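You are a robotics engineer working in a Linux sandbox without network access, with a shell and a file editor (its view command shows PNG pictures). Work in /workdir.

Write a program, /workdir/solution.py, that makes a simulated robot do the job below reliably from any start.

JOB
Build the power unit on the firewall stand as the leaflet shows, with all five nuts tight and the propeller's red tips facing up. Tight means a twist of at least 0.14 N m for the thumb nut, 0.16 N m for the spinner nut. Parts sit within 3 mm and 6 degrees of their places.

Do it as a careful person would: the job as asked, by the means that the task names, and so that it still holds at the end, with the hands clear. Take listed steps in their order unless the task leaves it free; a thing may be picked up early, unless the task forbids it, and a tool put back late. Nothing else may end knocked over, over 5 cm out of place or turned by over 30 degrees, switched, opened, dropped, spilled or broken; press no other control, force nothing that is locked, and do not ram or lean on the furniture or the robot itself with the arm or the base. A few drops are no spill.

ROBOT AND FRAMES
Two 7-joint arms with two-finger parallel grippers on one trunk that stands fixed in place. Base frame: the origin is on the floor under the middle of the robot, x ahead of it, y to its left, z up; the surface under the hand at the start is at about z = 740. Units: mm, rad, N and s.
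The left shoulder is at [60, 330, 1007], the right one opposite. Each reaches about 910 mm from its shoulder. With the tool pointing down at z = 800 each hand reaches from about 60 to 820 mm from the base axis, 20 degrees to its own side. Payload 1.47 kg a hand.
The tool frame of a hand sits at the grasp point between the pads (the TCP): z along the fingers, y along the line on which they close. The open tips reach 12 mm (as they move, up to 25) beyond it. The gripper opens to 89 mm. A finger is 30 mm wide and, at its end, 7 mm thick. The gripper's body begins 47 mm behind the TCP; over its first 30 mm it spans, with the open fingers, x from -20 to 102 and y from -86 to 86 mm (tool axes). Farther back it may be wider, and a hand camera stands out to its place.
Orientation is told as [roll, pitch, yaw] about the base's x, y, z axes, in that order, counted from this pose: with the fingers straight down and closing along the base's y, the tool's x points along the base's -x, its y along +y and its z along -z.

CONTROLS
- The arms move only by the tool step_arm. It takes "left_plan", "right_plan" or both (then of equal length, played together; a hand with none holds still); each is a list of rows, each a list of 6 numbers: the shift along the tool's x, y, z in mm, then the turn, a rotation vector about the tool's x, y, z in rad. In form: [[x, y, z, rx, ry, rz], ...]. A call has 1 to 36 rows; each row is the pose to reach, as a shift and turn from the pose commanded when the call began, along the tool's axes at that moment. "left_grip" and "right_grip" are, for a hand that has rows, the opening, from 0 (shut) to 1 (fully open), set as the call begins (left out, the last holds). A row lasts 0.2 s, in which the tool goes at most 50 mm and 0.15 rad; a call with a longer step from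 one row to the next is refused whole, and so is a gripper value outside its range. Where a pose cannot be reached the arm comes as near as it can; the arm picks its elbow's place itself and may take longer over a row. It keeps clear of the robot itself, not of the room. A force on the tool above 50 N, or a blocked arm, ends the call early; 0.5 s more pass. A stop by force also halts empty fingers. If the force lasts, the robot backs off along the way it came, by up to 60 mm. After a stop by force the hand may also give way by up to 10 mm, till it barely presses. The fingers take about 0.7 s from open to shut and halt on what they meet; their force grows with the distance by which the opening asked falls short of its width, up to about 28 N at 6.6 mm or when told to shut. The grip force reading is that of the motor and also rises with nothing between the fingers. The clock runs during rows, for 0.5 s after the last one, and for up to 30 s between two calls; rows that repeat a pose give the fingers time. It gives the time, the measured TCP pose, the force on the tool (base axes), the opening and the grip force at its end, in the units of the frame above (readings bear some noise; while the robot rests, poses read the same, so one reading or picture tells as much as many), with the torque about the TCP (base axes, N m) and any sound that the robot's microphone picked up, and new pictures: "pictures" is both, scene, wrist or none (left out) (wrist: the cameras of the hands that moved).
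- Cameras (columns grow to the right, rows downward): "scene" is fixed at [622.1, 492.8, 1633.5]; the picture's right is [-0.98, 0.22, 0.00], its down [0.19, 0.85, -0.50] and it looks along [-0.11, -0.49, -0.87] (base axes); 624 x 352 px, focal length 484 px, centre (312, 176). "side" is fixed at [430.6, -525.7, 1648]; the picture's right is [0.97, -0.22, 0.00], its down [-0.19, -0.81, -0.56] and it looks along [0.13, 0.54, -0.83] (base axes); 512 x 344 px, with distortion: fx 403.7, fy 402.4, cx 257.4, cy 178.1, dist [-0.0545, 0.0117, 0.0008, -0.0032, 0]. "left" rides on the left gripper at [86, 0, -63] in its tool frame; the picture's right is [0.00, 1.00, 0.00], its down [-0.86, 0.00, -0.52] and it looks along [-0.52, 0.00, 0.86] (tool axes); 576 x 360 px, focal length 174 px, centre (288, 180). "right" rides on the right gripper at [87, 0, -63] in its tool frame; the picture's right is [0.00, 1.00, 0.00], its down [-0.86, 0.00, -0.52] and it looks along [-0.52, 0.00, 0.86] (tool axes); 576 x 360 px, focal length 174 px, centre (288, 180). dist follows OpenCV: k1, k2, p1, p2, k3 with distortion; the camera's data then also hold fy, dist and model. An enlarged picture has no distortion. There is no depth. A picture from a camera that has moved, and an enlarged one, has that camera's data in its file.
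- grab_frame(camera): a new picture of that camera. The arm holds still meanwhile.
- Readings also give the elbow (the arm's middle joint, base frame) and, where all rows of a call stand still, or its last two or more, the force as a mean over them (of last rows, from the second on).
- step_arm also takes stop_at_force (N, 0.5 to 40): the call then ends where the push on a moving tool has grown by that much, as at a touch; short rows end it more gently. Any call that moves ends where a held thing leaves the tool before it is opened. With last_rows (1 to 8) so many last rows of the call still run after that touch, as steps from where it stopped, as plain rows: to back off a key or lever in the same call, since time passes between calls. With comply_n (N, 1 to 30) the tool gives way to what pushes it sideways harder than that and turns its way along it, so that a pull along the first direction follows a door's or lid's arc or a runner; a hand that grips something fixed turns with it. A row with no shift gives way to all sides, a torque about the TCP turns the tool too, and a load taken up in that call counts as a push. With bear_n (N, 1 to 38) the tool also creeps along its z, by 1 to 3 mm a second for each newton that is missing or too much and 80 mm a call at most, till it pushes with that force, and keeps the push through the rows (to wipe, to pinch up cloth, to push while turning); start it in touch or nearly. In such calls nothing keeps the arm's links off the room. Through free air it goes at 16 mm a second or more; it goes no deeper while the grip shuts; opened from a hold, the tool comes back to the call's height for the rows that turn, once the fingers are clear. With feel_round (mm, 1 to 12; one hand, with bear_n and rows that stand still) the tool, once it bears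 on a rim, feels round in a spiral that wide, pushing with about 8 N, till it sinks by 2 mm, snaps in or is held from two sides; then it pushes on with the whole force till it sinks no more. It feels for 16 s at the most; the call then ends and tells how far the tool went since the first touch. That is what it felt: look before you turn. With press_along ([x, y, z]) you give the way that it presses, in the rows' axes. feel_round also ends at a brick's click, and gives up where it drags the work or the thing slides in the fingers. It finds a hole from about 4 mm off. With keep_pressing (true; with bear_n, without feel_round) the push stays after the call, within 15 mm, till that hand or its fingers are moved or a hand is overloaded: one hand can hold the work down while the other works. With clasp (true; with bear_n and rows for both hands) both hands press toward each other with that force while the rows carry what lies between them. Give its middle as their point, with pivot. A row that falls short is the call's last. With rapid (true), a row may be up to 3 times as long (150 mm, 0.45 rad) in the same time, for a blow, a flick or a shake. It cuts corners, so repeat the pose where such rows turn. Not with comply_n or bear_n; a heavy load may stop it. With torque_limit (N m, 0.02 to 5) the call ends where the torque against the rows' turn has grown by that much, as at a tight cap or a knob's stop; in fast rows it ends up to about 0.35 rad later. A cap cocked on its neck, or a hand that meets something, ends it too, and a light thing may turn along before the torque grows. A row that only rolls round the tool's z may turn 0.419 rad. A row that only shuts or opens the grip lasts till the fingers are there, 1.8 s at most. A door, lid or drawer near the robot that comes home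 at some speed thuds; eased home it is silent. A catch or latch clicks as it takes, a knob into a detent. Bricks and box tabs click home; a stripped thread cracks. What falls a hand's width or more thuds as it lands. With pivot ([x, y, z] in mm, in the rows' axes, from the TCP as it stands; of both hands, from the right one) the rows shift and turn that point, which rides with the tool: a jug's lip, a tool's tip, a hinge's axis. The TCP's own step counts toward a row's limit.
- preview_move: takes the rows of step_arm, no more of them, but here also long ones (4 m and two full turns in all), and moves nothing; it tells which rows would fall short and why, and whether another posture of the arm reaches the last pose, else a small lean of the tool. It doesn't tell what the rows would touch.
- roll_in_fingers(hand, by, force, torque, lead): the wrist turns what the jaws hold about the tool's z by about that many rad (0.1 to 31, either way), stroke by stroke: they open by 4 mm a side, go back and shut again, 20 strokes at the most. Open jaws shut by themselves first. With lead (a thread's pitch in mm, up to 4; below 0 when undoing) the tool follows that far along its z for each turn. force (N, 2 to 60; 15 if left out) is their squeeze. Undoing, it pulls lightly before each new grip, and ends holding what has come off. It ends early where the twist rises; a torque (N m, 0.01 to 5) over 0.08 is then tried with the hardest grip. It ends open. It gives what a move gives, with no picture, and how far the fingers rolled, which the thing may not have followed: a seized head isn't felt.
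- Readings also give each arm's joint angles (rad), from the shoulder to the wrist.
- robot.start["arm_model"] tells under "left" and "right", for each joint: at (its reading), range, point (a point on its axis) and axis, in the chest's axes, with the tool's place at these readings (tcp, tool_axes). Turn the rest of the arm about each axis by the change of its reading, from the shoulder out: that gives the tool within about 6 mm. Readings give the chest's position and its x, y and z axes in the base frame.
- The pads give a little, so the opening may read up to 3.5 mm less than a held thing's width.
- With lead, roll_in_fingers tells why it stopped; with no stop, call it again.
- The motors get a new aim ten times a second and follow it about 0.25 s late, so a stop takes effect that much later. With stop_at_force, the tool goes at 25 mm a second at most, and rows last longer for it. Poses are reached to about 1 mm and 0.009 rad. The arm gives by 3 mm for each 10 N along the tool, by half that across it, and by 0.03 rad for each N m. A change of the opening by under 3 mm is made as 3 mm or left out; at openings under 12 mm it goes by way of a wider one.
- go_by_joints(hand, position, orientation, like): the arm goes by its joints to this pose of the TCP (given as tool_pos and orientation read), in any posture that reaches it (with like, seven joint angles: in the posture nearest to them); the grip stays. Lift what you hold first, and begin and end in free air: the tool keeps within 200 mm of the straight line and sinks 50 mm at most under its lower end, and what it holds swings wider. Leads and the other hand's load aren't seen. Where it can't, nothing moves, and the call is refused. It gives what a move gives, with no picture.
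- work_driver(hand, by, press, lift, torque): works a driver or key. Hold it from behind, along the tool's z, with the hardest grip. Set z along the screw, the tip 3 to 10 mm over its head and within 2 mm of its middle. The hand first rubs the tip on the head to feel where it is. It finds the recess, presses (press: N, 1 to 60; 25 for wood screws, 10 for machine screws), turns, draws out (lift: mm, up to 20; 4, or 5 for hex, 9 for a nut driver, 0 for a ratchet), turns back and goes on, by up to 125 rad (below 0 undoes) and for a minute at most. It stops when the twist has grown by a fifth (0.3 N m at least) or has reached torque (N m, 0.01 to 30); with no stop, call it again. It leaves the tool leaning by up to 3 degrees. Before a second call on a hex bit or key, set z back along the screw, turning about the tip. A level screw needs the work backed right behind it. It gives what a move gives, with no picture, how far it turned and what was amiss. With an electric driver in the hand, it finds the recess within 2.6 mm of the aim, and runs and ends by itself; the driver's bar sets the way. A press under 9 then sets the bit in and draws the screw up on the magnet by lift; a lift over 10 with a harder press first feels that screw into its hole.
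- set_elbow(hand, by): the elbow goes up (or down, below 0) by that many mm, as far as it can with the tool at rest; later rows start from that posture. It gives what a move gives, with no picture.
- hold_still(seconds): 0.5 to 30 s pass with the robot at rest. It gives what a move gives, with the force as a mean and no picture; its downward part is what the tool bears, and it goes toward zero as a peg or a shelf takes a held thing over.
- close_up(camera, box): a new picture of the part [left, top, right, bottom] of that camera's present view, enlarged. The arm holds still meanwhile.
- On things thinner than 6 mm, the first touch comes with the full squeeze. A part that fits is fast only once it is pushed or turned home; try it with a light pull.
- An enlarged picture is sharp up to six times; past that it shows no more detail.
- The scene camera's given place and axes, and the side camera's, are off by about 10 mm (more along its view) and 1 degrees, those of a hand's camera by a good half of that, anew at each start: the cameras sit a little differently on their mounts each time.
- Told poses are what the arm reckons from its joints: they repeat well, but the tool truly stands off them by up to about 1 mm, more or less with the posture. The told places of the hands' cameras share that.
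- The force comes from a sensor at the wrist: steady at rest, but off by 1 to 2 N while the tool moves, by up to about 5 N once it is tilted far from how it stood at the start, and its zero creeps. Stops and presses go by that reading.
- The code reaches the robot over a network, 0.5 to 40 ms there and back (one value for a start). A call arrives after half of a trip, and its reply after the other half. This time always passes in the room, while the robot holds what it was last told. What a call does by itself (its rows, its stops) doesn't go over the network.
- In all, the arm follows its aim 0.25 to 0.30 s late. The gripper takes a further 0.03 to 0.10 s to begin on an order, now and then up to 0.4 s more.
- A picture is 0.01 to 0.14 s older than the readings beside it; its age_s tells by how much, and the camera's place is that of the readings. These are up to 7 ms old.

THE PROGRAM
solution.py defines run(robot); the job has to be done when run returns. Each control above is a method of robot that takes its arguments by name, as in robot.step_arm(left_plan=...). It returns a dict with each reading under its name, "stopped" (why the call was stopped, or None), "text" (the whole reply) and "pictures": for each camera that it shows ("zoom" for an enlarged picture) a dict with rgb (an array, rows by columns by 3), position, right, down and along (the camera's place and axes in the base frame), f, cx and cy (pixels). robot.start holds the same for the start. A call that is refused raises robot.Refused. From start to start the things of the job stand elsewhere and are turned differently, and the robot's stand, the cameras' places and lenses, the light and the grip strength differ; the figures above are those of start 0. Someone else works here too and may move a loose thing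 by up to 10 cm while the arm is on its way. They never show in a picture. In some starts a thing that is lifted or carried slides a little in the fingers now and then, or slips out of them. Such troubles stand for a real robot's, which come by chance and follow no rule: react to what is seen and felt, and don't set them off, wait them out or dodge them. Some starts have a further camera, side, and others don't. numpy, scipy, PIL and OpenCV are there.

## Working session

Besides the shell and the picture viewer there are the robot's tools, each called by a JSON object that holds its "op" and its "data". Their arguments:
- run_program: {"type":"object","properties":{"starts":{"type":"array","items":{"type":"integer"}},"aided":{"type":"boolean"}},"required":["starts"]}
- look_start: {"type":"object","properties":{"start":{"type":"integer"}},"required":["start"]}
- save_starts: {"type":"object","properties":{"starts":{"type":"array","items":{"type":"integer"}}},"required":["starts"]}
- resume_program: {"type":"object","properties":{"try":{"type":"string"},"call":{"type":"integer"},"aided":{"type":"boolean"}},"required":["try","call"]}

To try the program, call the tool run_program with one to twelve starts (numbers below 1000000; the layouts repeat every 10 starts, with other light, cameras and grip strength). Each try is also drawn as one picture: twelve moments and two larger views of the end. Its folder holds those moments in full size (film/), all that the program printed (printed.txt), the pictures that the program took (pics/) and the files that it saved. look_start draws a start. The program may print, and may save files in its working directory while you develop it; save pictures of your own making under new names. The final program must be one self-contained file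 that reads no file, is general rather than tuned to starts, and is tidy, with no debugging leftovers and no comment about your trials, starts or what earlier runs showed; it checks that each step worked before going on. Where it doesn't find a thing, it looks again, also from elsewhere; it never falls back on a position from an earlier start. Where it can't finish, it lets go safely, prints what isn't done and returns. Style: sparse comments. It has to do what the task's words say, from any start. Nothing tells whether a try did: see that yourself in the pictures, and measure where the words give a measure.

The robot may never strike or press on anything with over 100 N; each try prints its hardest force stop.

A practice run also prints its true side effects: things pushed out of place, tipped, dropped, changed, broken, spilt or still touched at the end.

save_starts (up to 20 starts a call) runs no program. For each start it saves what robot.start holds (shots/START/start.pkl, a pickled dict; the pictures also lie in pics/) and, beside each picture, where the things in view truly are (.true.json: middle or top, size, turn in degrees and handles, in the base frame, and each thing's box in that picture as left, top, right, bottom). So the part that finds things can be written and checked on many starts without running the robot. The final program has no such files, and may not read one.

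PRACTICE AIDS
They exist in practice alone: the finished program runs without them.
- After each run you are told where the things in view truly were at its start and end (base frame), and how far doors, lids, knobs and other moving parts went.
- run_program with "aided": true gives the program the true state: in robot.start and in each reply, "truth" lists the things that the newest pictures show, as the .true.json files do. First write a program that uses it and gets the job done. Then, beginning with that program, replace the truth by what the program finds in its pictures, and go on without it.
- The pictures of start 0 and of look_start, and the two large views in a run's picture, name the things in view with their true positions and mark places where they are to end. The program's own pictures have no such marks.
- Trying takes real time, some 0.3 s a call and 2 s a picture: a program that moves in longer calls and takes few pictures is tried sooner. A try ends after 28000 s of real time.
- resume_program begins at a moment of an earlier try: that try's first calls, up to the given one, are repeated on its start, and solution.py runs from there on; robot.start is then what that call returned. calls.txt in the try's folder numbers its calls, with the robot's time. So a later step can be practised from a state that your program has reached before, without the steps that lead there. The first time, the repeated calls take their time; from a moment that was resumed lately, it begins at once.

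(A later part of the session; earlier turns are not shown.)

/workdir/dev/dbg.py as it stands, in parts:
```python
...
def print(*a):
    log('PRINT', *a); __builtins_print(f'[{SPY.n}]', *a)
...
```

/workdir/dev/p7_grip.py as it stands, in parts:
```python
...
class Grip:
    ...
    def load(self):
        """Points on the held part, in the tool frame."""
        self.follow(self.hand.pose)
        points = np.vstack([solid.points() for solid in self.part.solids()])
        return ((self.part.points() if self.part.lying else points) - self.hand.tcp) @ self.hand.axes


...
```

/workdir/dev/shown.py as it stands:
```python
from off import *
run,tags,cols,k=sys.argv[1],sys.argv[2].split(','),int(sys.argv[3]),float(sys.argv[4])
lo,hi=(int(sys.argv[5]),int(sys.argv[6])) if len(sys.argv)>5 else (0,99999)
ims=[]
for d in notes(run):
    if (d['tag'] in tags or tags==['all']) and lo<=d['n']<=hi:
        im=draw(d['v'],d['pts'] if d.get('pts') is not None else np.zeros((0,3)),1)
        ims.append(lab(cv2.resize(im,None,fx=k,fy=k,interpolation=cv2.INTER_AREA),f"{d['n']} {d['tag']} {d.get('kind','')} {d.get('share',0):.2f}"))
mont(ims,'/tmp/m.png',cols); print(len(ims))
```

```bash
cd /workdir/runs/011_start46; grep -v "  st " log.txt | cut -c1-210 | tail -n 150
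```

```text
[81 99s] seen controller left [576.6  209.97 771.01  -0.55   0.2 ] [ 0.67 -0.28 -0.  ] 0.88 ERR [-0.4 -0.   0. ] t0 y0
[84 104s] shut 54.9 26.3 [ 0.3 -0.1 -0.1]
[89 111s] held controller [ 1.5  -0.02  0.3 ] 0.17 0.97 0.86 [0.88] ERR [ 0.1 -0.9 -0.3] t0 y-0
[91 114s]   down [-0.32 -0.16] [0.5 0.2 0.6] 0.05 False
[94 115s] sits controller [-0.27 -0.44  0.  ] 0.36 0.83 ERR [-0.8 -0.1  0. ] t0 y0
[98 121s] seen standoff left [649.32 116.78 779.1    3.49   0.5 ] [1.02 0.23 0.  ] 0.67 ERR [ 0.2 -0.6  0. ] t0
[101 126s] shut 13.9 26.9 [-0.1  0.3  0. ]
[105 131s] held standoff [-0.44 -0.1  -0.24] 0.06 0.86 0.77 [0.38] ERR [-0.9 -0.6 -0.7] t0
[108 138s]   down [0.55 0.25] [0.7 0.6 0.1] -0.12 False
[111 140s] sits standoff [ 0.8   0.16 -0.  ] -0.0 0.56 ERR [-1.4 -0.7  0. ] t0
[117 149s] seen standoff right [ 623.94 -215.64  779.1     4.01    0.5 ] [-0.15  0.14 -0.  ] 0.53 ERR [ 0.4 -0.5  0. ] t0
[120 154s] shut 13.3 26.9 [ 0.6  -0.01  1.84]
[125 159s] held standoff [0.9  0.78 0.49] 0.0 0.77 0.72 [0.36] ERR [ 0.4 -0.6 -0.1] t1
[128 167s]   down [-0.51  0.31] [ 0.  -0.1  2.1] 0.19 False
[131 169s] sits standoff [-0.58  0.5  -0.  ] -0.0 0.54 ERR [ 0.6 -0.6  0. ] t0
[137 178s] seen standoff left [485.98  67.85 777.45   2.27   0.2 ] [ 0.23 -0.25  0.  ] 0.89 ERR [-0.3  0.4  0. ] t0
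[140 183s] shut 13.6 26.8 [0.4 0.5 0.1]
[144 187s] held standoff [ 0.41 -0.39  0.09] 0.11 0.75 0.68 [0.51] ERR [-0.6 -0.1 -0. ] t0
[147 194s]   down [0.83 0.39] [0.5 0.4 2.1] 0.3 False
[150 197s] sits standoff [0.46 0.48 0.  ] 0.0 0.84 ERR [-1.3 -0.7  0. ] t0
[156 205s] seen standoff right [427.42  98.42 777.45   4.01   0.2 ] [-0.46 -0.82  0.  ] 0.75 ERR [-0.7 -1.2  0. ] t0
[159 210s] shut 13.6 26.5 [0.3 0.2 0.9]
[163 214s] held standoff [0.58 0.4  0.12] 0.11 0.77 0.68 [0.65] ERR [-0.4 -0.3  0. ] t0
[166 221s]   down [-0.01  0.16] [0.  0.1 2. ] 0.2 False
[169 224s] sits standoff [-0.31 -0.15  0.  ] 0.0 0.81 ERR [-0.3 -0.6  0. ] t0
[173 228s] seen motor right [ 786.83 -154.3   792.39    3.49    0.35] [0.02 0.34 0.  ] 0.71 ERR [ 0.1 -0.3  0. ] t0 y0
[176 235s] shut 49.9 26.4 [-0.07 -0.3   1.85]
[181 240s] held motor [-0.25  0.83 -0.09] 0.17 0.62 0.54 [0.49] ERR [-0.2 -0.4  0. ] t0 y-0
[183 244s]   down [0.1  0.46] [ 0.  -0.2  0.9] -0.11 False
[186 246s] sits motor [0.3  0.48 0.  ] 0.01 0.66 ERR [ 0.1 -1.2  0. ] t0 y0
[192 255s] seen nut left [554.84 -45.24 779.13   1.92   0.5 ] [-0.11 -0.22  0.  ] 0.67 ERR [-0.8 -0.2  0. ] t0
[195 260s] shut 18.3 27.1 [0.8 0.8 0.3]
[200 266s] held nut [-0.79 -0.45 -0.43] 0.29 0.55 0.53 [0.67] ERR [-0.8 -0.1 -0.7] t2
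[203 271s]   down [-0.03  0.2 ] [0.3 0.6 0.9] 4.11 True
[205 273s] stroke left [776.    46.08 855.13   2.55   0.5 ] 11
[401 596s]   tw [ 0.03  0.   -0.02 -0.06 -0.05  0.06  0.15] [782.  43. 830.] y54
[428 621s]   tw [ 0.05  0.04  0.02 -0.01 -0.08 -0.03  0.15] [782.  43. 830.] y53
[455 646s]   tw [ 0.06  0.06  0.03 -0.02 -0.08 -0.    0.13] [782.  43. 830.] y53
[455 646s] tight after 6.1 ERR [-0.4 -0.7  0. ] t0
[462 657s] seen nut right [489.9  -35.87 771.13   2.97   0.5 ] [-0.27  0.02  0.  ] 0.74 ERR [-0.4 -0.6  0. ] t0
[465 661s] shut 19.2 27.0 [-0.5 -0.2  2.2]
[470 668s] held nut [-0.61  0.59 -0.33] 0.11 0.67 0.6 [0.68] ERR [0.3 0.1 0.5] t1
[472 671s]   down [ 0.13 -0.11] [0.1 0.2 2.4] 4.71 True
[474 673s] stroke right [780.69 -49.02 855.13  -1.85   0.5 ] 11
[535 757s]   tw [-0.01  0.01 -0.03 -0.04 -0.01 -0.02 -0.03] [782. -42. 834.] y-45
[583 821s]   tw [-0.   -0.03 -0.01 -0.02 -0.04 -0.03 -0.03] [782. -42. 833.] y-5
[616 859s]   tw [ 0.03 -0.   -0.03  0.01 -0.02 -0.01 -0.02] [782. -42. 833.] y-96
[742 1064s]   tw [ 0.04 -0.06 -0.07 -0.13  0.05  0.17  0.08] [782. -42. 830.] y31
[769 1089s]   tw [ 0.06  0.03 -0.03 -0.13  0.02  0.16  0.15] [782. -42. 830.] y30
[796 1116s]   tw [ 0.02 -0.03 -0.11 -0.15 -0.03  0.15  0.1 ] [782. -42. 830.] y30
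[796 1116s] tight after 5.64 ERR [ 0.6 -0.6  0. ] t0
[803 1127s] seen nut left [431.42  32.16 769.48   1.92   0.2 ] [0.06 0.17 0.  ] 0.84 ERR [-0.8  0.3  0. ] t0
[806 1131s] shut 19.5 27.0 [0.21 0.15 0.25]
[810 1136s] held nut [ 0.21 -0.31  0.04] 0.17 0.73 0.65 [0.71] ERR [-0.7 -0.1  0.4] t0
[812 1139s]   down [0.23 0.06] [0.7 0.2 0.5] 5.0 True
[814 1140s] stroke left [695.02  40.91 853.48   3.84   0.2 ] 42
[887 1331s]   tw [-0.03 -0.06  0.03  0.11  0.11  0.12  0.19] [698.  43. 830.] y-142
[914 1356s]   tw [ 0.05  0.03 -0.   -0.03 -0.08  0.04  0.16] [698.  43. 830.] y-143
[941 1382s]   tw [ 0.08  0.03 -0.02 -0.06 -0.1   0.05  0.19] [698.  43. 830.] y-143
[941 1382s] tight after 6.1 ERR [-1.3 -0.7  0. ] t0
[948 1392s] seen nut right [ 423.45 -104.1   769.48    4.54    0.2 ] [-0.05 -1.31  0.  ] 0.79 ERR [ 0.2 -1.4  0. ] t0
[951 1396s] shut 20.1 26.8 [ 0.2 -0.2  0.2]
[955 1400s] held nut [1.23 0.7  0.25] 0.29 0.75 0.67 [0.71] ERR [-0.2 -0.5  0.3] t1
[958 1404s]   down [-0.08  0.19] [-0.3 -0.3  0.6] 12.4 True
[959 1411s]   feel [-0.08 -0.51] [-2.37 -1.77  7.51] 4.09  it sank and bears again, or is held from two sides; the commanded pose is now t
[960 1412s]   down [-0.08 -0.51] [ 0.1 -0.5  1.2] 4.09 True
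[962 1414s] stroke right [698.83 -44.52 853.48  -1.04   0.2 ] 41
[1038 1613s]   tw [ 0.04  0.   -0.02 -0.08  0.02  0.1   0.12] [698. -42. 830.] y-153
[1065 1638s]   tw [ 0.05  0.01 -0.06 -0.05 -0.11 -0.02  0.11] [698. -42. 830.] y-153
[1092 1664s]   tw [ 0.04  0.01 -0.07 -0.1  -0.16 -0.04  0.12] [698. -42. 830.] y-153
[1092 1664s] tight after 6.55 ERR [-0.3 -0.6  0. ] t0
[1099 1674s] seen cowl left [735.6  239.14 819.31   2.62   0.5 ] [ 2.39 -0.97  0.  ] 0.54 ERR [-0.6 -0.7  0. ] t0
[1102 1680s] shut 86.8 0.1 [ 0.   0.5 -0.4]
[1107 1685s] held cowl [0. 0. 0.] 0.11 0.2 0.18 [0.38] ERR [-4.6 -1.2 -0. ] t0
[1111 1702s]   down [-0.22 -0.59] [0.1 0.3 0. ] -0.4 False
[1114 1705s] sits cowl [-0.32 -0.89  0.  ] -0.0 0.48 ERR [ 0.2 -0.1  0. ] t0
[1118 1711s] seen driver left [ 518.58 -158.15  770.43    2.27    0.35] [0.1  0.47 0.  ] 0.7 ERR [-0.3  0.3  0. ] t0
[1121 1715s] shut 27.9 26.9 [0.11 0.38 0.8 ]
[1125 1720s] held driver [ 0.19 -0.05  0.07] 0.0 0.86 0.75 [0.42] ERR [-0.9 -0.9  0. ] t0
[1128 1728s]   down [ 0.15 -0.54] [0.6 0.  2.3] 0.0 False
[1131 1730s] sits driver [-3.69  3.63  0.  ] 0.0 0.46 ERR [-0.8 -0.1  0. ] t0
[1134 1733s] sits driver [ 0.27 -0.26 -0.  ] 0.0 0.49 ERR [-0.8 -0.1  0. ] t0
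[1139 1739s] seen propeller right [ 651.61 -285.34  791.55    3.13    0.35] [0.45 0.39 0.  ] 0.5 ERR [ 0.6 -0.2  0. ] t0 y3
[1142 1743s] shut 23.9 26.9 [-0.2 -0.1  1.3]
[1147 1748s] held propeller [0.43 0.4  0.16] 0.06 0.76 0.67 [0.26] ERR [-0.1  0.  -0.2] t0 y2
[1150 1755s]   down [0.6  0.29] [-0.4 -0.6  1.4] -0.05 False
[1153 1757s] sits propeller [0.35 0.1  0.  ] 3.06 0.52 ERR [ 0.1 -0.2  0. ] t0 y2
[1159 1766s] seen washer left [554.12 -97.23 782.49   2.79   0.35] [-0.03  0.36  0.  ] 0.82 ERR [-0.4  0.1  0. ] t0
[1162 1771s] shut 24.5 26.6 [0.2 0.1 0.5]
[1167 1776s] held washer [-0.35 -0.36 -0.13] 0.23 0.79 0.7 [0.7] ERR [-0.7 -0.1  0.1] t1
[1170 1782s]   down [0.22 0.04] [0.3 0.1 0.9] -0.0 False
[1173 1784s] sits washer [ 0.29 -0.15  0.  ] 0.0 0.91 ERR [-0.8 -0.1  0. ] t0
[1179 1793s] seen spinner right [ 686.61 -190.15  766.33    2.98    0.  ] [0.53 0.22 0.  ] 0.73 ERR [ 0.2 -0.1  0.7] t107
[1182 1798s] shut 26.4 27.0 [-0.21 -0.18  0.14]
[1189 1810s] set down spinner [421.63 -41.43 766.33   3.84   0.  ] None
[1193 1814s] seen spinner right [429.1  -35.04 770.5    3.84  -0.35] [-0.39 -1.55 -0.  ] 0.67 ERR [ 0.2 -0.6  1.2] t107
[1196 1819s] shut 26.4 26.3 [-0.8 -0.1 -0.7]
[1198 1822s] PRINT spinner nut: it found no way there; nothing moved
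[1204 1830s] set down spinner [429.94 -35.39 769.76   3.84  -0.35] None
[1243 1852s] survey 1 of 1 rest90(661,-286,740) boar90(574,0,740) spinL71(427,-39,758)
[1248 1862s] seen spinner right [429.22 -36.58 769.97   3.84  -0.35] [-0.21  0.7  -0.  ] 0.74 ERR [-0.5 -0.1  0.7] t107
[1251 1868s] shut 26.4 26.9 [-0.4 -0.2 -0.6]
[1259 1881s] set down spinner [411.95 -28.85 767.62   2.79   1.1 ] None
[1265 1893s] seen spinner left [428.06 -33.77 770.97   3.14   0.35] [-9.56  2.72 -0.  ] 0.43 ERR [-0.4  0.  -0. ] t0
[1268 1899s] shut 25.7 27.1 [-0.2 -0.2  0.5]
[1273 1905s] held spinner [7.28 1.12 2.65] 0.17 0.31 0.25 [0.5] ERR [ 4.5 -4.9 -0.2] t0
[1276 1908s]   down [0.52 0.34] [-0.1  0.6  1. ] 13.94 True
[1277 1926s]   feel [-0.18 -3.06] [-0.05  0.51  8.04] 14.17 
[1279 1927s] held spinner [-6.65 -1.47 -2.4 ] 0.06 0.77 0.69 [0.49] ERR [-0.5 -0.   0.6] t1
[1282 1931s]   down [ 0.93 -0.05] [0.8 0.6 1. ] 8.09 True
[1287 1938s] stroke right [739.65  -6.78 930.98  -1.64   0.5 ] 31
[1320 1981s]   tw [ 0.01  0.01 -0.   -0.01 -0.07 -0.02 -0.02] [741.    0.  925.5] y1
[1350 2015s]   tw [ 0.03  0.03  0.02  0.    0.01  0.01 -0.01] [741.    0.  925.5] y-121
[1380 2050s]   tw [-0.02 -0.   -0.01 -0.03 -0.04 -0.02 -0.02] [741.    0.  925.5] y-250
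[1410 2085s]   tw [-0.02  0.02  0.02  0.02 -0.   -0.02 -0.03] [741.    0.  924.5] y-23
[1440 2120s]   tw [ 0.01  0.   -0.03 -0.07 -0.03 -0.02  0.  ] [741.    0.  924.5] y-135
[1470 2155s]   tw [ 0.02  0.03  0.01  0.01 -0.01  0.01 -0.02] [741.    0.  923.5] y-249
[1500 2190s]   tw [-0.02 -0.   -0.02 -0.01 -0.04 -0.   -0.06] [741.    0.  923.5] y-26
[1530 2224s]   tw [ 0.03  0.   -0.01 -0.01 -0.   -0.04 -0.07] [741.    0.  922.5] y-119
[1560 2259s]   tw [ 0.03  0.02 -0.01  0.    0.03  0.   -0.03] [741.    0.  922.5] y-240
[1590 2295s]   tw [-0.01  0.01  0.02  0.01  0.   -0.02 -0.03] [741.    0.  922.5] y-28
[1620 2329s]   tw [ 0.03  0.02 -0.01 -0.01 -0.01 -0.02 -0.04] [741.    0.  921.5] y-155
[1650 2365s]   tw [ 0.02  0.01  0.01 -0.02 -0.03 -0.01 -0.03] [741.    0.  921.5] y61
[1680 2399s]   tw [ 0.01  0.01  0.01  0.03 -0.02 -0.03 -0.03] [741.    0.  920.5] y-70
[1710 2434s]   tw [ 0.01  0.02  0.01 -0.03 -0.01 -0.02 -0.03] [741.    0.  920.5] y-202
[1740 2468s]   tw [-0.    0.    0.02 -0.02 -0.04 -0.07 -0.07] [741.    0.  919.5] y42
[1770 2503s]   tw [ 0.03  0.03 -0.01 -0.02 -0.01 -0.02 -0.  ] [741.    0.  919.5] y-119
[1800 2537s]   tw [-0.07  0.09  0.13  0.15  0.18  0.24  0.19] [741.    0.  918.5] y-234
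[1827 2562s]   tw [ 0.18  0.05 -0.05 -0.06 -0.08 -0.13  0.08] [741.    0.  918.5] y-234
[1854 2588s]   tw [ 0.2   0.    0.03 -0.14 -0.17 -0.04  0.24] [741.    0.  918.5] y-233
[1854 2588s] tight after 5.34 ERR [-0.9 -0.2  0. ] t0
[1855 2589s] travel: none [736.     2.1  946.3   -1.64   0.5 ] [ 390.   -389.9  1027.     -3.32    0.  ] 0
[1855 2589s] PRINT Traceback (most recent call last):
  File "solution.py", line 1644, in run
    try: main(robot)
         ~~~~^^^^^^^
  File "solution.py", line 1639, in main
    Job(robot).build()
    ~~~~~~~~~~~~~~~~^^
  File "solution.py", line 1576, in build
    self.park(hand)
    ~~~~~~~~~^^^^^^
  File "solution.py", line 898, in park
    self.travel(hand, np.r_[hand.parking, hand.outward(hand.parking), 0])
    ~~~~~~~~~~~^^^^^^^^^^^^^^^^^^^^^^^^^^^^^^^^^^^^^^^^^^^^^^^^^^^^^^^^^^
  File "solution.py", line 885, in travel
    raise Failed("there is no clear way for the arm")
<run_path>.Failed: there is no clear way for the arm

[1855 2589s] real 6410.2
```

View /workdir/runs/011_start46/film.png

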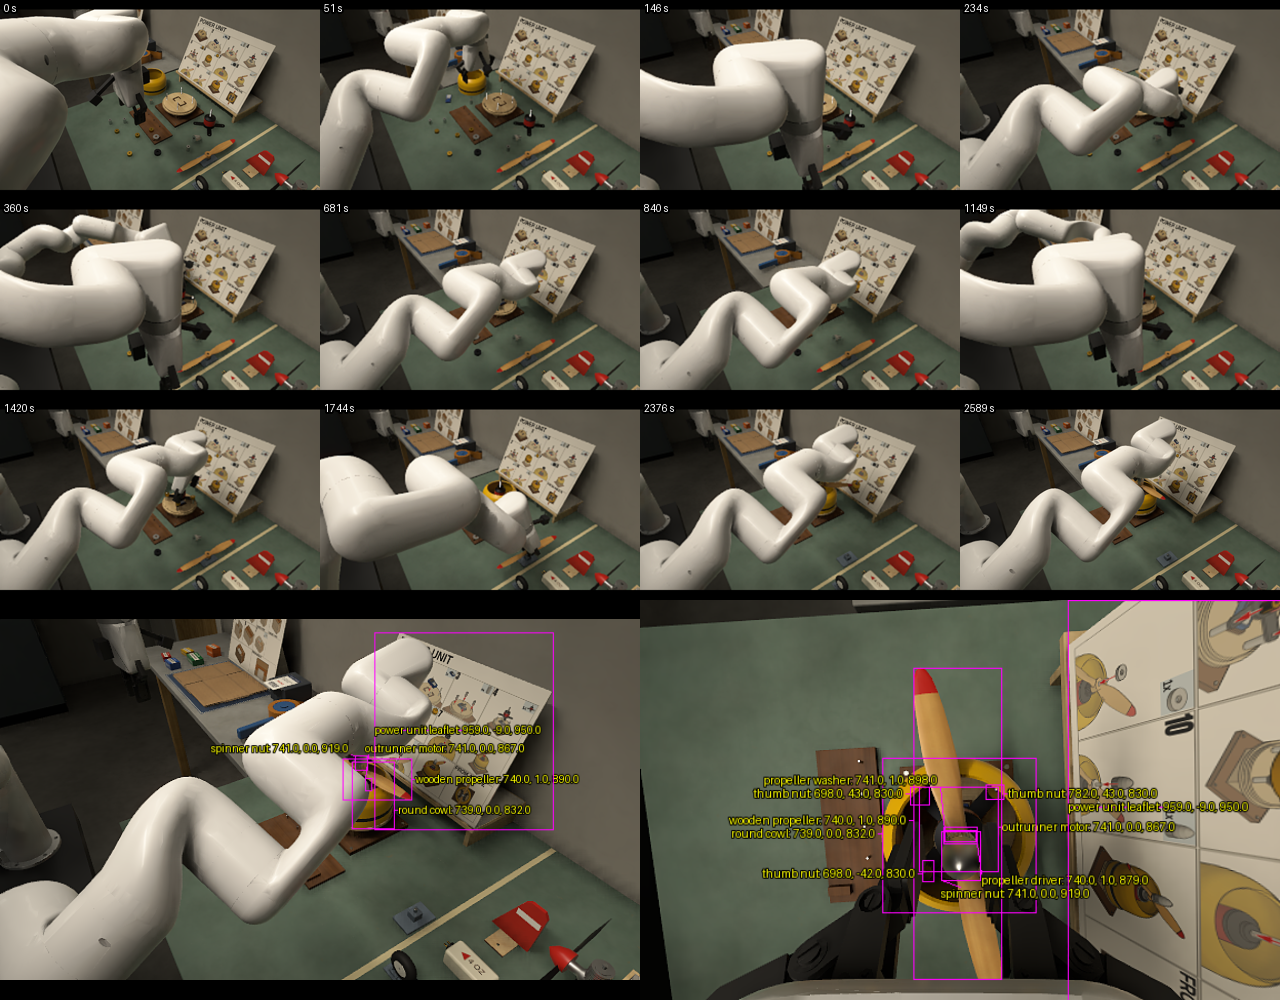

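```bash
cd /workdir/dev; cat > t_txt.py <<'E'
import pickle,glob,re,collections,numpy as np
T=collections.Counter(); G={}
for f in sorted(glob.glob('/workdir/runs/011_*/calls.pkl')):
    C=pickle.load(open(f,'rb'))
    for n,a,r in C:
        if r.get('stopped'): T[re.sub(r'-?[\d.]+','#',r['stopped'])]+=1
    G[f[-12:-10]]=[max(r.get(h+'_grip_force',0) for n,a,r in C) for h in('left','right')]
for t,k in T.most_common(): print(k,t)
print(G)
C=pickle.load(open('/workdir/runs/011_start46/calls.pkl','rb'))
print(C[401][2]['text']); print(C[401][2].keys())
E
python3 t_txt.py; for s in 40 41 42 43 44 45 46 47 48 49; do echo == $s; grep -m1 -A4 " stroke " ../runs/011_start$s/log.txt | cut -c1-170; done; grep -h -A1 "seen cowl" ../runs/0*/log.txt ../runs/00*/printed.txt | cut -c1-150
```

```text
39 stopped in row # (right hand): the torque grew by the amount asked; the commanded pose is now the measured one
19 stopped in row # (right hand): the force on the tool changed by as much as was asked; the commanded pose now lies on the row's line, as far along as the tool got
9 stopped in row # (left hand): the force on the tool changed by as much as was asked; the commanded pose now lies on the row's line, as far along as the tool got
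9 stopped in row # (left hand): the arm was blocked; the commanded pose is now the measured one
8 stopped in row # (right hand): it sank and bears again, or is held from two sides; the commanded pose is now the measured one
6 stopped in row # (right hand): the held thing left the tool; the commanded pose is now the measured one
5 stopped in row # (right hand): the force on the tool passed its limit at # N (the readings are from after the stop); the commanded pose is now the measured one
2 stopped in row # (left hand): it sank and bears again, or is held from two sides; the commanded pose is now the measured one
2 stopped in row # (left hand): the torque grew by the amount asked; the commanded pose is now the measured one
1 stopped in row # (left hand): the held thing left the tool; the commanded pose is now the measured one
1 stopped (right hand): the held thing left the tool; the commanded pose is now the measured one
{'40': [28.9, 28.6], '41': [27.4, 27.8], '42': [28.8, 28.5], '43': [28.7, 28.8], '44': [28.1, 29.2], '45': [28.3, 28.8], '46': [28.2, 27.6], '47': [28.6, 28.8], '48': [28.2, 28.7], '49': [0.3, 21.9]}
time_s: 596.9
left_tool_pos: [776.9, 46.0, 855.0]
left_orientation: [0.0, 0.505, 2.552]
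left_force: [0.7, 0.5, 0.1]
left_mean force: [0.45, 0.69, 0.08]
left_ft_torque: [-0.09, 0.11, -0.07]
left_opening: 27.9
left_grip_force: 0.0
left_joint angles: [0.183, 0.887, 0.255, 1.271, -0.113, 0.513, -0.208]
left_elbow: [312.1, 270.0, 1153.0]
right_tool_pos: [389.7, -389.8, 1026.3]
right_orientation: [0.005, 0.005, 2.969]
right_force: [-0.5, -0.3, 0.0]
right_mean force: [-0.55, -0.05, -0.1]
right_ft_torque: [0.04, -0.07, -0.01]
right_opening: 62.3
right_grip_force: 0.1
right_joint angles: [-0.175, -0.494, -0.002, 2.335, -0.005, 1.295, 0.0]
right_elbow: [-31.1, -313.9, 1289.9]
chest position: [-0.0, 0.1, 1007.0]
chest axes: [[1.0, 0.0, 0.0], [0.0, 1.0, 0.0], [0.0, 0.0, 1.0]]
dict_keys(['stopped', 'text', 'time_s', 'left_tool_pos', 'left_orientation', 'left_force', 'left_mean force', 'left_ft_torque', 'left_opening', 'left_grip_force', 'left_joint angles', 'left_elbow', 'right_tool_pos', 'right_orientation', 'right_force', 'right_mean force', 'right_ft_torque', 'right_opening', 'right_grip_force', 'right_joint angles', 'right_elbow', 'chest position', 'chest axes'])
== 40
[209 289s] stroke left [726.63  44.62 855.13   2.53   0.5 ] 17
[215 300s]   st 0.18 -0.01 [2.3 4.1 2.1] 18.4 0.43 
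[218 307s]   st 0.36 -0.02 [ 3.7  6.7 -0.1] 19.6 0.46 
[221 314s]   st 0.53 0.02 [3.2 9.1 0.4] 18.4 0.48 
[224 320s]   st 0.71 0.0 [6.2 9.3 0.5] 18.4 0.5 
== 41
[420 537s] stroke right [730.94  -8.57 853.48  -1.92   0.2 ] 17
[426 547s]   st 0.18 0.05 [ 3.4 -1.9  0.5] 19.5 -0.26 
[429 553s]   st 0.36 0.03 [ 5.7 -1.5 -0.2] 18.5 -0.23 
[432 560s]   st 0.53 0.04 [13.4 -0.6 -0.3] 18.5 -0.2 
[435 566s]   st 0.71 0.04 [13.6 -2.6  0. ] 18.5 -0.18 
== 42
[205 295s] stroke left [778.1   46.7  855.13   2.55   0.5 ] 11
[211 306s]   st 0.11 0.01 [-0.3 -4.2  0. ] 19.7 0.33 
[214 311s]   st 0.22 0.07 [-3.7 -3.7  1. ] 18.7 0.35 
[217 317s]   st 0.33 0.03 [-4.3 -7.4  0.3] 18.7 0.37 
[220 323s]   st 0.45 0.02 [-8.6 -4.9  1.3] 18.4 0.38 
== 43
[245 366s] stroke right [732.6   -8.89 853.48  -1.92   0.2 ] 17
[250 377s]   st 0.18 0.01 [ 3.2  1.1 -0.2] 19.9 -0.28 
[253 383s]   st 0.36 0.01 [ 4.  -0.6  0.1] 18.5 -0.29 
[256 390s]   st 0.53 0.03 [ 6.1 -0.9 -0.3] 19.9 -0.26 
[259 396s]   st 0.71 0.02 [ 5.1 -1.3 -0.1] 18.5 -0.24 
== 44
[207 271s] stroke right [731.26 -10.25 853.48  -1.92   0.2 ] 17
[213 282s]   st 0.18 0.02 [3.5 0.8 0. ] 19.6 -0.26 
[216 288s]   st 0.36 0.01 [-3.1 -2.3  1.4] 18.4 -0.28 
[219 294s]   st 0.53 0.01 [ 3.2  3.  -0.1] 20.0 -0.25 
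[222 301s]   st 0.71 0.0 [-2.3 -2.6 -0.2] 18.8 -0.22 
== 45
[223 321s] stroke right [732.84  -8.37 853.48  -1.99   0.2 ] 16
[229 331s]   st 0.17 -0.01 [-3.5  0.3  1.2] 20.0 -0.25 
[232 337s]   st 0.34 0.01 [-0.7  3.   0.6] 18.4 -0.23 
[235 343s]   st 0.5 0.01 [-2.2 -0.2  0.4] 18.8 -0.24 
[238 349s]   st 0.67 0.01 [-3.8  0.4  2.3] 20.0 -0.22 
== 46
[205 273s] stroke left [776.    46.08 855.13   2.55   0.5 ] 11
[211 282s]   st 0.11 0.02 [-1.8 -0.8  2.7] 18.9 0.34 
[214 287s]   st 0.22 0.03 [ 4.3 -2.9  0.7] 18.9 0.35 
[217 293s]   st 0.33 0.03 [-5.9  1.7  3.2] 18.3 0.37 
[220 298s]   st 0.44 0.03 [ 1.8 -3.7  0.8] 18.3 0.39 
== 47
[202 266s] stroke right [731.64 -10.18 853.48  -1.92   0.2 ] 17
[208 276s]   st 0.18 0.02 [-1.2  2.8  0.3] 19.2 -0.27 
[211 281s]   st 0.36 0.01 [-3.9  0.7 -0.1] 18.5 -0.28 
[214 288s]   st 0.54 -0.0 [-7.4  0.1  2.1] 20.0 -0.25 
[217 295s]   st 0.71 0.01 [-4.9  2.6  1.2] 18.5 -0.22 
== 48
[204 270s] stroke right [731.59 -11.03 853.48  -1.93   0.2 ] 17
[210 279s]   st 0.18 0.0 [-1.2  3.6 -0.5] 19.6 -0.25 
[213 286s]   st 0.36 0.01 [-7.3 -1.5  1.4] 18.4 -0.25 
[216 293s]   st 0.54 0.02 [-4.8  0.6  0.8] 19.9 -0.23 
[219 300s]   st 0.71 0.02 [-7.6 -0.3  3.5] 18.4 -0.2 
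== 49
[203 281s] stroke right [ 732.4  -105.38  850.99   -1.28    0.  ] 35
[209 293s]   st 0.38 0.03 [ 1.1 -2.6 -4.4] 20.0 -0.29 
[212 304s]   st 0.76 0.03 [ 2.7 -0.6  1.6] 18.3 -0.24 
[215 310s]   st 0.85 -0.06 [0.6 0.5 0.7] 18.3 0.02 stopped in row 6 (right hand): the torque grew by the amount asked; th
[243 338s]   tw [0.01 0.   0.01 0.01 0.02 0.01 0.02] [ 732. -107.  834.] y-158
[1099 1674s] seen cowl left [735.6  239.14 819.31   2.62   0.5 ] [ 2.39 -0.97  0.  ] 0.54 ERR [-0.6 -0.7  0. ] t0
[1102 1680s] shut 86.8 0.1 [ 0.   0.5 -0.4]
--
[160 187s] seen cowl [ 0.38 -1.03 -0.19] -0.0 0.644
[162 189s] down [-0.11 -0.37  0.82] None [ 0.3  0.3 -0.4]
--
[168 194s] seen cowl [ 5.87 -2.45 -0.53] 0.0 0.662
[170 196s] down [-0.08 -0.01  0.24] None [ 0.2  0.  -0.1]
--
[176 202s] seen cowl [ 5.86 -3.88 -0.02] -0.0 0.138
[178 204s] down [0.75 0.87 0.48] None [-0.2  0.  -0.4]
```

```bash
cd /workdir/runs; grep -A90 -m1 " stroke " 011_start49/log.txt | cut -c1-150; grep -h "shut" 011_start49/log.txt | head -5;  grep -h "  st " 011_start46/log.txt | awk '{print $(NF>12?NF-12:NF)}' | tr '\n' ' ' | cut -c1-1500; grep -h -A3 "seen cowl" 00*/printed.txt | cut -c1-150
```

```text
[203 281s] stroke right [ 732.4  -105.38  850.99   -1.28    0.  ] 35
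[209 293s]   st 0.38 0.03 [ 1.1 -2.6 -4.4] 20.0 -0.29 
[212 304s]   st 0.76 0.03 [ 2.7 -0.6  1.6] 18.3 -0.24 
[215 310s]   st 0.85 -0.06 [0.6 0.5 0.7] 18.3 0.02 stopped in row 6 (right hand): the torque grew by the amount asked; th
[243 338s]   tw [0.01 0.   0.01 0.01 0.02 0.01 0.02] [ 732. -107.  834.] y-158
[245 344s]   st 1.23 -0.01 [ 3.3 -0.6  0.3] 18.8 -0.22 
[248 353s]   st 1.61 0.03 [ 4.7 -1.8  0.4] 18.3 -0.18 
[251 363s]   st 1.99 0.01 [ 9.4 -0.8  0.2] 18.3 -0.16 
[254 374s]   st 2.37 0.02 [ 6.  -0.3  0.3] 18.3 -0.15 
[257 387s]   st 2.75 0.06 [10.6 -0.5  0.3] 18.3 -0.13 
[260 397s]   st 3.12 0.04 [10.1  0.   0.3] 18.3 -0.12 
[263 404s]   st 3.17 -0.05 [2.2 0.9 0.4] 19.7 0.19 stopped in row 3 (right hand): the torque grew by the amount asked; th
[291 431s]   tw [-0.01  0.01 -0.01  0.01  0.    0.   -0.01] [ 732. -107.  833.] y-79
[293 437s]   st 3.55 0.0 [ 2.5 -0.9  0.2] 20.0 -0.12 
[296 447s]   st 3.93 -0.01 [ 3.2 -1.2  0.3] 18.8 -0.11 
[299 457s]   st 4.31 0.02 [ 9.6 -0.8  0.5] 18.3 -0.11 
[302 467s]   st 4.69 0.03 [9.5 0.6 0.1] 18.3 -0.11 
[305 477s]   st 5.07 0.04 [14.4  2.3  0.3] 18.3 -0.1 
[308 487s]   st 5.45 0.03 [13.3  1.4  0.3] 18.3 -0.1 
[311 497s]   st 5.83 0.01 [15.1  2.9  0.2] 18.3 -0.11 
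[314 508s]   st 6.2 -0.01 [17.   3.   0.2] 18.3 -0.1 
[317 519s]   st 6.58 0.04 [16.5  2.5  0.2] 18.3 -0.1 
[320 530s]   st 6.96 0.02 [15.3  3.7  0.4] 18.3 -0.1 
[323 541s]   st 7.34 -0.0 [14.1  3.   0.1] 18.3 -0.1 
[326 552s]   st 7.72 -0.02 [4.3 3.7 0.6] 19.7 -0.09 
[329 559s]   st 7.78 -0.13 [1.  0.9 0.4] 18.3 0.2 stopped in row 4 (right hand): the torque grew by the amount asked; th
[357 586s]   tw [ 0.01 -0.01 -0.01 -0.05  0.05  0.13  0.15] [ 732. -107.  830.] y-212
[384 613s]   tw [ 0.08  0.01  0.02 -0.   -0.03  0.03  0.11] [ 732. -107.  830.] y-212
[411 639s]   tw [ 0.07  0.04 -0.01 -0.02 -0.04 -0.03  0.15] [ 732. -107.  830.] y-212
[411 639s] tight after 7.78 ERR [0.4 1.6 0. ] t0
[416 647s] seen nut right [ 512.99 -329.6   766.99    3.14    0.  ] [-0.08  0.01  0.  ] 0.88 ERR [-0.1  1.4  0. ] t0
[419 651s] shut 19.7 20.9 [0.94 0.67 0.68]
[423 656s] held nut [-1.59 -0.49 -0.  ] 0.17 0.83 0.74 [0.89] ERR [-0.6  1.2 -0.1] t0
[426 660s]   down [-0.41  0.19] [0.  0.4 1. ] 13.09 True
[427 667s]   feel [-1.81 -0.21] [-0.89 -0.49  7.2 ] 3.69  it sank and bears again, or is held from two sides; the commanded pose is now t
[428 668s]   down [-1.61  0.09] [0.7 0.7 1.1] 3.58 True
[430 671s] stroke right [ 732.73 -190.23  850.99   -2.87    0.  ] 31
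[436 683s]   st 0.33 0.03 [ 2.8 -2.9  0.8] 18.8 -0.36 
[439 692s]   st 0.67 0.03 [ 1.  -7.1  0.9] 20.0 -0.34 
[442 702s]   st 1.0 0.04 [ 1.2 -9.7  0.7] 18.3 -0.33 
[445 710s]   st 1.05 0.01 [1.4 0.8 0.6] 18.3 -0.02 stopped in row 3 (right hand): the torque grew by the amount asked; th
[473 737s]   tw [ 0.    0.01 -0.01 -0.01  0.01  0.01  0.01] [ 732. -192.  834.] y36
[475 742s]   st 1.39 0.02 [  6.7 -13.4   0.6] 18.3 -0.32 
[478 751s]   st 1.72 -0.0 [  5.4 -13.9   0.7] 18.3 -0.31 
[481 761s]   st 2.06 0.05 [  3.2 -17.8   0.4] 18.3 -0.3 
[483 767s] PRINT thumb nut on stud 4: it is not on its thread
[522 790s] survey 7 of 7 boar90(524,-149,740) rest81(627,-430,740) prop87(627,-430,762) cowl79(724,40,740) wash94(500,-246,756) nut93(475,80,740) nut9
[524 803s] stroke right [ 732.73 -190.23  850.99   -2.87    0.  ] 31
[529 814s]   st 0.33 -0.0 [ 1.3 -3.   0.4] 18.8 -0.36 
[532 823s]   st 0.67 0.01 [ 1.8 -4.8  0.6] 20.0 -0.35 
[535 832s]   st 1.0 0.01 [ 5.1 -5.3  0.7] 18.3 -0.33 
[538 842s]   st 1.34 0.03 [-0.2 -9.   2.2] 18.3 -0.32 
[541 853s]   st 1.63 -0.04 [1.4 0.6 0.5] 18.3 -0.27 stopped in row 14 (right hand): the torque grew by the amount asked; t
[569 882s]   tw [-0.   -0.   -0.02 -0.02 -0.01  0.   -0.  ] [ 732. -192.  832.] y-6
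[571 884s]   st 1.68 -0.02 [ 1.6 -0.2  0.9] 18.3 0.0 stopped in row 3 (right hand): the torque grew by the amount asked; th
[599 912s]   tw [ 0.02  0.03  0.01  0.01  0.   -0.01 -0.  ] [ 732. -192.  832.] y-6
[601 918s]   st 1.93 -0.09 [ 1.7 -0.4  1. ] 18.3 -0.22 stopped in row 12 (right hand): the torque grew by the amount asked; t
[629 948s]   tw [ 0.   -0.   -0.01 -0.01 -0.01  0.01 -0.  ] [ 732. -192.  832.] y-90
[631 950s]   st 1.94 -0.0 [1.9 0.  0.5] 18.8 0.05 stopped in row 2 (right hand): the torque grew by the amount asked; th
[659 977s]   tw [-0.    0.01  0.    0.01  0.03  0.01  0.01] [ 732. -192.  832.] y-96
[661 982s]   st 2.27 -0.02 [  3.1 -14.1   1.6] 18.3 -0.3 
[664 988s]   st 2.3 -0.02 [ 1.9 -0.3  1. ] 18.3 0.04 stopped in row 3 (right hand): the torque grew by the amount asked; th
[692 1016s]   tw [-0.01 -0.01  0.    0.01  0.01  0.01  0.02] [ 732. -192.  832.] y-96
[694 1021s]   st 2.63 0.03 [  6.4 -14.6   1. ] 18.3 -0.29 
[697 1027s]   st 2.65 -0.06 [2.5 0.  0.7] 18.3 0.05 stopped in row 3 (right hand): the torque grew by the amount asked; th
[725 1055s]   tw [ 0.01 -0.   -0.01  0.01  0.02  0.02  0.03] [ 732. -192.  832.] y-96
[727 1060s]   st 2.98 0.02 [  4.7 -13.7   2.4] 18.3 -0.29 
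[730 1066s]   st 2.99 0.03 [ 0.8 -0.2  1.5] 18.3 0.06 stopped in row 2 (right hand): the torque grew by the amount asked; th
[758 1094s]   tw [ 0.01 -0.01  0.01  0.    0.01  0.01  0.  ] [ 732. -192.  832.] y-141
[760 1099s]   st 3.32 0.01 [  6.3 -14.6   1.3] 18.3 -0.29 
[763 1110s]   st 3.66 0.01 [  7.  -16.   -1.7] 18.3 -0.28 
[766 1120s]   st 3.99 0.0 [  5.  -18.    0.6] 18.3 -0.29 
[768 1125s] PRINT thumb nut on stud 4: it is not on its thread
[807 1147s] survey 7 of 7 boar90(524,-149,740) rest79(627,-430,740) prop88(627,-430,762) cowl79(724,40,740) wash95(500,-246,756) nut94(474,80,740) nut
[809 1159s] stroke right [ 732.73 -190.23  850.99   -2.87    0.  ] 31
[814 1171s]   st 0.33 0.03 [ 1.8 -4.1  1.2] 20.0 -0.35 
[817 1181s]   st 0.67 0.02 [ 3.9 -6.6  0.7] 18.3 -0.33 
[820 1190s]   st 1.0 -0.01 [ 2.1 -9.   0.6] 18.3 -0.32 
[823 1200s]   st 1.34 -0.0 [  6.2 -10.8   0.6] 18.3 -0.31 
[826 1209s]   st 1.67 0.0 [  0.7 -13.9   0.6] 18.3 -0.31 
[829 1218s]   st 2.0 -0.01 [  4.  -16.5   0.8] 18.3 -0.3 
[832 1228s]   st 2.34 0.04 [  6.7 -13.4   0.6] 18.3 -0.29 
[835 1238s]   st 2.67 -0.01 [  6.5 -17.1  -1.2] 18.3 -0.29 
[838 1247s]   st 3.01 0.01 [  3.9 -18.2   0.5] 18.3 -0.29 
[840 1252s] PRINT thumb nut on stud 4: it is not on its thread
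[879 1278s] survey 7 of 7 boar89(524,-149,740) rest81(627,-430,740) prop89(627,-430,762) cowl80(724,40,740) wash95(500,-246,756) nut93(474,80,740) nut
[881 1290s] stroke right [ 732.73 -190.23  850.99   -2.87    0.  ] 31
[886 1302s]   st 0.33 -0.01 [ 1.1 -5.   0.6] 19.7 -0.31 
[889 1311s]   st 0.67 0.01 [ 0.6 -7.4  1.3] 18.8 -0.31 
[892 1320s]   st 1.0 -0.03 [  1.2 -10.1   0.7] 18.3 -0.3 
[895 1330s]   st 1.33 -0.01 [  0.9 -12.9   0.6] 18.3 -0.3 
[86 110s] shut 55.1 21.0 [-0.23  0.26  0.78]
[102 132s] shut 13.6 20.6 [0.2 0.1 0.3]
[120 157s] shut 13.9 21.2 [-0.1  0.2  0.4]
[137 181s] shut 13.9 21.3 [-0.17  0.21  0.4 ]
[154 206s] shut 13.9 21.0 [-0.1  0.3  0.3]
0.34 0.35 0.37 0.39 0.4 0.41 0.42 0.43 0.44 0.46 0.47 0.47 0.48 0.48 0.5 0.5 0.51 0.52 0.52 0.52 0.52 0.53 0.54 0.54 0.54 0.54 0.55 0.55 0.55 0.55 0.56 0.56 0.56 0.56 0.56 0.56 0.56 0.56 0.57 0.57 0.58 0.57 0.58 0.58 0.58 0.57 0.58 0.58 0.58 0.58 0.58 0.57 0.58 0.57 in -0.2 -0.2 -0.21 -0.18 -0.2 -0.17 -0.14 -0.11 -0.08 in -0.04 -0.02 0.0 0.02 0.04 0.05 in 0.09 in 0.12 0.13 0.14 0.14 0.16 0.16 0.17 0.17 0.18 0.19 0.19 0.2 0.2 0.21 0.21 0.21 0.23 0.23 0.22 0.23 0.23 0.24 0.24 0.25 0.25 0.25 0.25 0.25 0.25 0.26 0.26 0.26 in 0.62 0.65 0.63 0.63 0.62 0.61 0.6 0.57 0.58 0.56 0.54 0.53 0.51 in -0.62 -0.61 -0.64 -0.62 -0.62 -0.58 -0.54 -0.5 -0.46 -0.43 -0.41 -0.4 -0.38 -0.37 in in in in in in in in in in in in in in in in in in 
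[160 187s] seen cowl [ 0.38 -1.03 -0.19] -0.0 0.644
[162 189s] down [-0.11 -0.37  0.82] None [ 0.3  0.3 -0.4]
[163 189s] shut 88.0 0.0 [-0.3 -0.1 -1.4]
[164 190s] up 88.0 [-0.1  0.  -1.4] None
--
[168 194s] seen cowl [ 5.87 -2.45 -0.53] 0.0 0.662
[170 196s] down [-0.08 -0.01  0.24] None [ 0.2  0.  -0.1]
[171 198s] shut 88.0 0.1 [ 0.1 -0.3 -1.1]
[172 198s] up 88.0 [-0.1  0.1 -1.6] None
--
[176 202s] seen cowl [ 5.86 -3.88 -0.02] -0.0 0.138
[178 204s] down [0.75 0.87 0.48] None [-0.2  0.  -0.4]
[179 205s] shut 88.0 0.0 [ 0.05 -0.03 -0.75]
[180 206s] up 88.0 [ 0.2  0.3 -1.7] None
```

```bash
cd /workdir/dev; python3 - <<'E'
import pickle,numpy as np
np.set_printoptions(precision=2,suppress=True,linewidth=200)
C=pickle.load(open('/workdir/runs/011_start49/calls.pkl','rb'))
for i in range(203,222):
    n,a,r=C[i]; print(i+1,n,{k:v for k,v in a.items() if k!='right_plan'},a.get('right_plan',[0])[0],r['time_s'],np.array(r['right_tool_pos']),np.array(r['right_orientation']),np.array(r['right_joint angles']),(r['stopped'] or '')[:30])
s=pickle.load(open('/workdir/shots/0/start.pkl','rb')); print(s['arm_model']['right']['range'])
E
```

```text
204 step_arm {} 3 282.7 [ 734.8 -105.5  918.3] [ 0.    0.2  -2.44] [ 0.27  0.77  0.04  1.12  0.06  1.07 -0.43] 
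205 go_by_joints {'hand': 'right', 'position': [698.2629795042226, -116.79957116640767, 965.9941815104107], 'orientation': [0.0, 0.0, -1.2788375342403837], 'like': [0.32263635289747944, 0.808986384740678, 2.6196004210332635e-05, 0.8655662698768484, 4.5517237966204045e-06, 1.466953644048782, -1.5400660824882892]} 0 284.8 [ 698.4 -117.4  966.2] [ 0.   -0.   -1.28] [ 0.31  0.81  0.02  0.87 -0.02  1.46 -1.53] 
206 step_arm {'right_grip': 0.3101123595505618} 4 286.4 [ 732.1 -104.8  876.8] [-0.    0.   -1.27] [ 0.31  1.07  0.03  0.65 -0.02  1.42 -1.54] 
207 step_arm {'stop_at_force': 6} 8 288.5 [ 732.4 -105.1  849.8] [-0.    0.   -1.28] [ 0.31  1.07  0.03  0.73 -0.03  1.34 -1.53] 
208 step_arm {'right_grip': 0.0} 1 289.3 [ 731.9 -105.3  849.8] [-0.    0.   -1.28] [ 0.31  1.07  0.03  0.73 -0.03  1.34 -1.53] 
209 step_arm {'torque_limit': 0.15} 18 293.4 [ 734.  -107.7  849.9] [0.   0.01 2.62] [ 0.43  1.08 -0.29  0.74  0.26  1.34  0.76] 
210 step_arm {'right_grip': 0.3101123595505618} 20 298.4 [ 730.9 -102.4  852. ] [ 0.    0.   -1.27] [ 0.29  1.06  0.09  0.75 -0.08  1.33 -1.52] 
211 step_arm {'right_grip': 0.0} 1 299.4 [ 731.1 -102.5  852.3] [ 0.    0.   -1.27] [ 0.29  1.06  0.09  0.74 -0.08  1.33 -1.52] 
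212 step_arm {'torque_limit': 0.15} 18 303.5 [ 734.1 -107.9  852.2] [-0.    0.01  2.62] [ 0.42  1.06 -0.24  0.76  0.21  1.32  0.77] 
213 step_arm {'right_grip': 0.3101123595505618} 20 308.1 [ 730.8 -103.3  849.7] [-0.01  0.   -1.28] [ 0.27  1.07  0.13  0.73 -0.11  1.34 -1.5 ] 
214 step_arm {'right_grip': 0.0} 1 308.8 [ 731.3 -103.3  849.9] [-0.    0.   -1.28] [ 0.29  1.07  0.1   0.74 -0.08  1.34 -1.51] 
215 step_arm {'torque_limit': 0.15} 18 310.5 [ 733.6 -103.6  849.8] [ 0.    0.01 -1.84] [ 0.31  1.07  0.02  0.73 -0.01  1.33 -0.97] stopped in row 6 (right hand):
216 step_arm {'right_grip': 0.3101123595505618} 7 312.6 [ 732.  -105.3  851.2] [ 0.   -0.   -1.28] [ 0.28  1.06  0.1   0.75 -0.09  1.33 -1.51] 
217 hold_still {'seconds': 0.5} 0 313.6 [ 732.  -105.2  851.1] [ 0.   -0.   -1.28] [ 0.28  1.06  0.1   0.75 -0.09  1.33 -1.51] 
218 hold_still {'seconds': 0.5} 0 314.7 [ 732.  -105.3  851.1] [ 0.   -0.   -1.28] [ 0.28  1.06  0.1   0.75 -0.09  1.33 -1.51] 
219 hold_still {'seconds': 0.5} 0 315.7 [ 732.  -105.3  851.1] [ 0.   -0.   -1.28] [ 0.28  1.06  0.1   0.75 -0.09  1.33 -1.51] 
220 step_arm {'right_grip': 0.0} 1 316.7 [ 732.2 -105.2  851.2] [ 0.    0.   -1.27] [ 0.28  1.06  0.1   0.75 -0.1   1.33 -1.51] 
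221 step_arm {} 1 317.4 [ 732.3 -105.1  851.1] [ 0.    0.   -1.35] [ 0.29  1.06  0.09  0.75 -0.09  1.33 -1.44] 
222 hold_still {'seconds': 0.5} 0 318.4 [ 732.3 -105.1  851.2] [ 0.    0.   -1.35] [ 0.29  1.06  0.09  0.75 -0.09  1.33 -1.44] 
[[-3.05433, 3.05433], [-2.02458, 2.05949], [-3.05433, 3.05433], [-0.05236, 3.15905], [-3.05433, 3.05433], [-1.65806, 3.10669], [-3.05433, 3.05433]]
```

```bash
cd /workdir/dev; python3 shown.py 011_start46 locate,held 3 0.75 1100 1290; python3 - <<'E'
import pickle,glob,numpy as np
np.set_printoptions(precision=2,suppress=True,linewidth=200)
for f in sorted(glob.glob('/workdir/runs/011_*/calls.pkl')):
    C=pickle.load(open(f,'rb'))
    for i,(n,a,r) in enumerate(C):
        if 'blocked' in (r.get('stopped') or ''): print(f[-12:-10],i+1,n,np.array(r['left_tool_pos']),np.array(r['left_force']),np.array(r['left_joint angles']))
E
```

```text
18
40 458 step_arm [730.1  47.8 855.4] [ 2.3  2.1 -0.2] [-0.1   0.87  0.6   1.4  -0.12  0.63 -0.79]
40 530 step_arm [726.6  49.1 852.4] [0.  3.  0.3] [ 0.02  0.77  0.44  1.52 -0.11  0.46 -0.47]
40 557 step_arm [727.5  38.4 867.2] [-2.   2.6  3.1] [ 0.02  0.76  0.45  1.51 -0.1   0.47 -0.47]
40 566 step_arm [727.   40.5 867.3] [-3.1  0.8  4.4] [-0.07  0.83  0.57  1.43 -0.09  0.59 -0.73]
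42 279 step_arm [777.5  46.6 854.4] [-1.5 -1.3  1.1] [ 0.2   0.89  0.23  1.26 -0.06  0.52 -0.24]
42 346 step_arm [781.6  47.3 855.2] [-0.8 -1.5  0. ] [ 0.03  1.18  0.61  0.77 -0.13  1.   -1.02]
42 424 step_arm [781.4  47.3 855.6] [-0.1 -1.5 -0.7] [ 0.02  1.18  0.61  0.79 -0.14  0.99 -1.02]
42 505 step_arm [780.9  48.7 854.2] [-2.3 -0.7  0.7] [ 0.01  1.19  0.65  0.79 -0.18  1.   -1.  ]
42 588 step_arm [777.3  46.4 855.3] [-1.   0.   0.6] [ 0.13  0.91  0.34  1.25 -0.23  0.54 -0.13]
```

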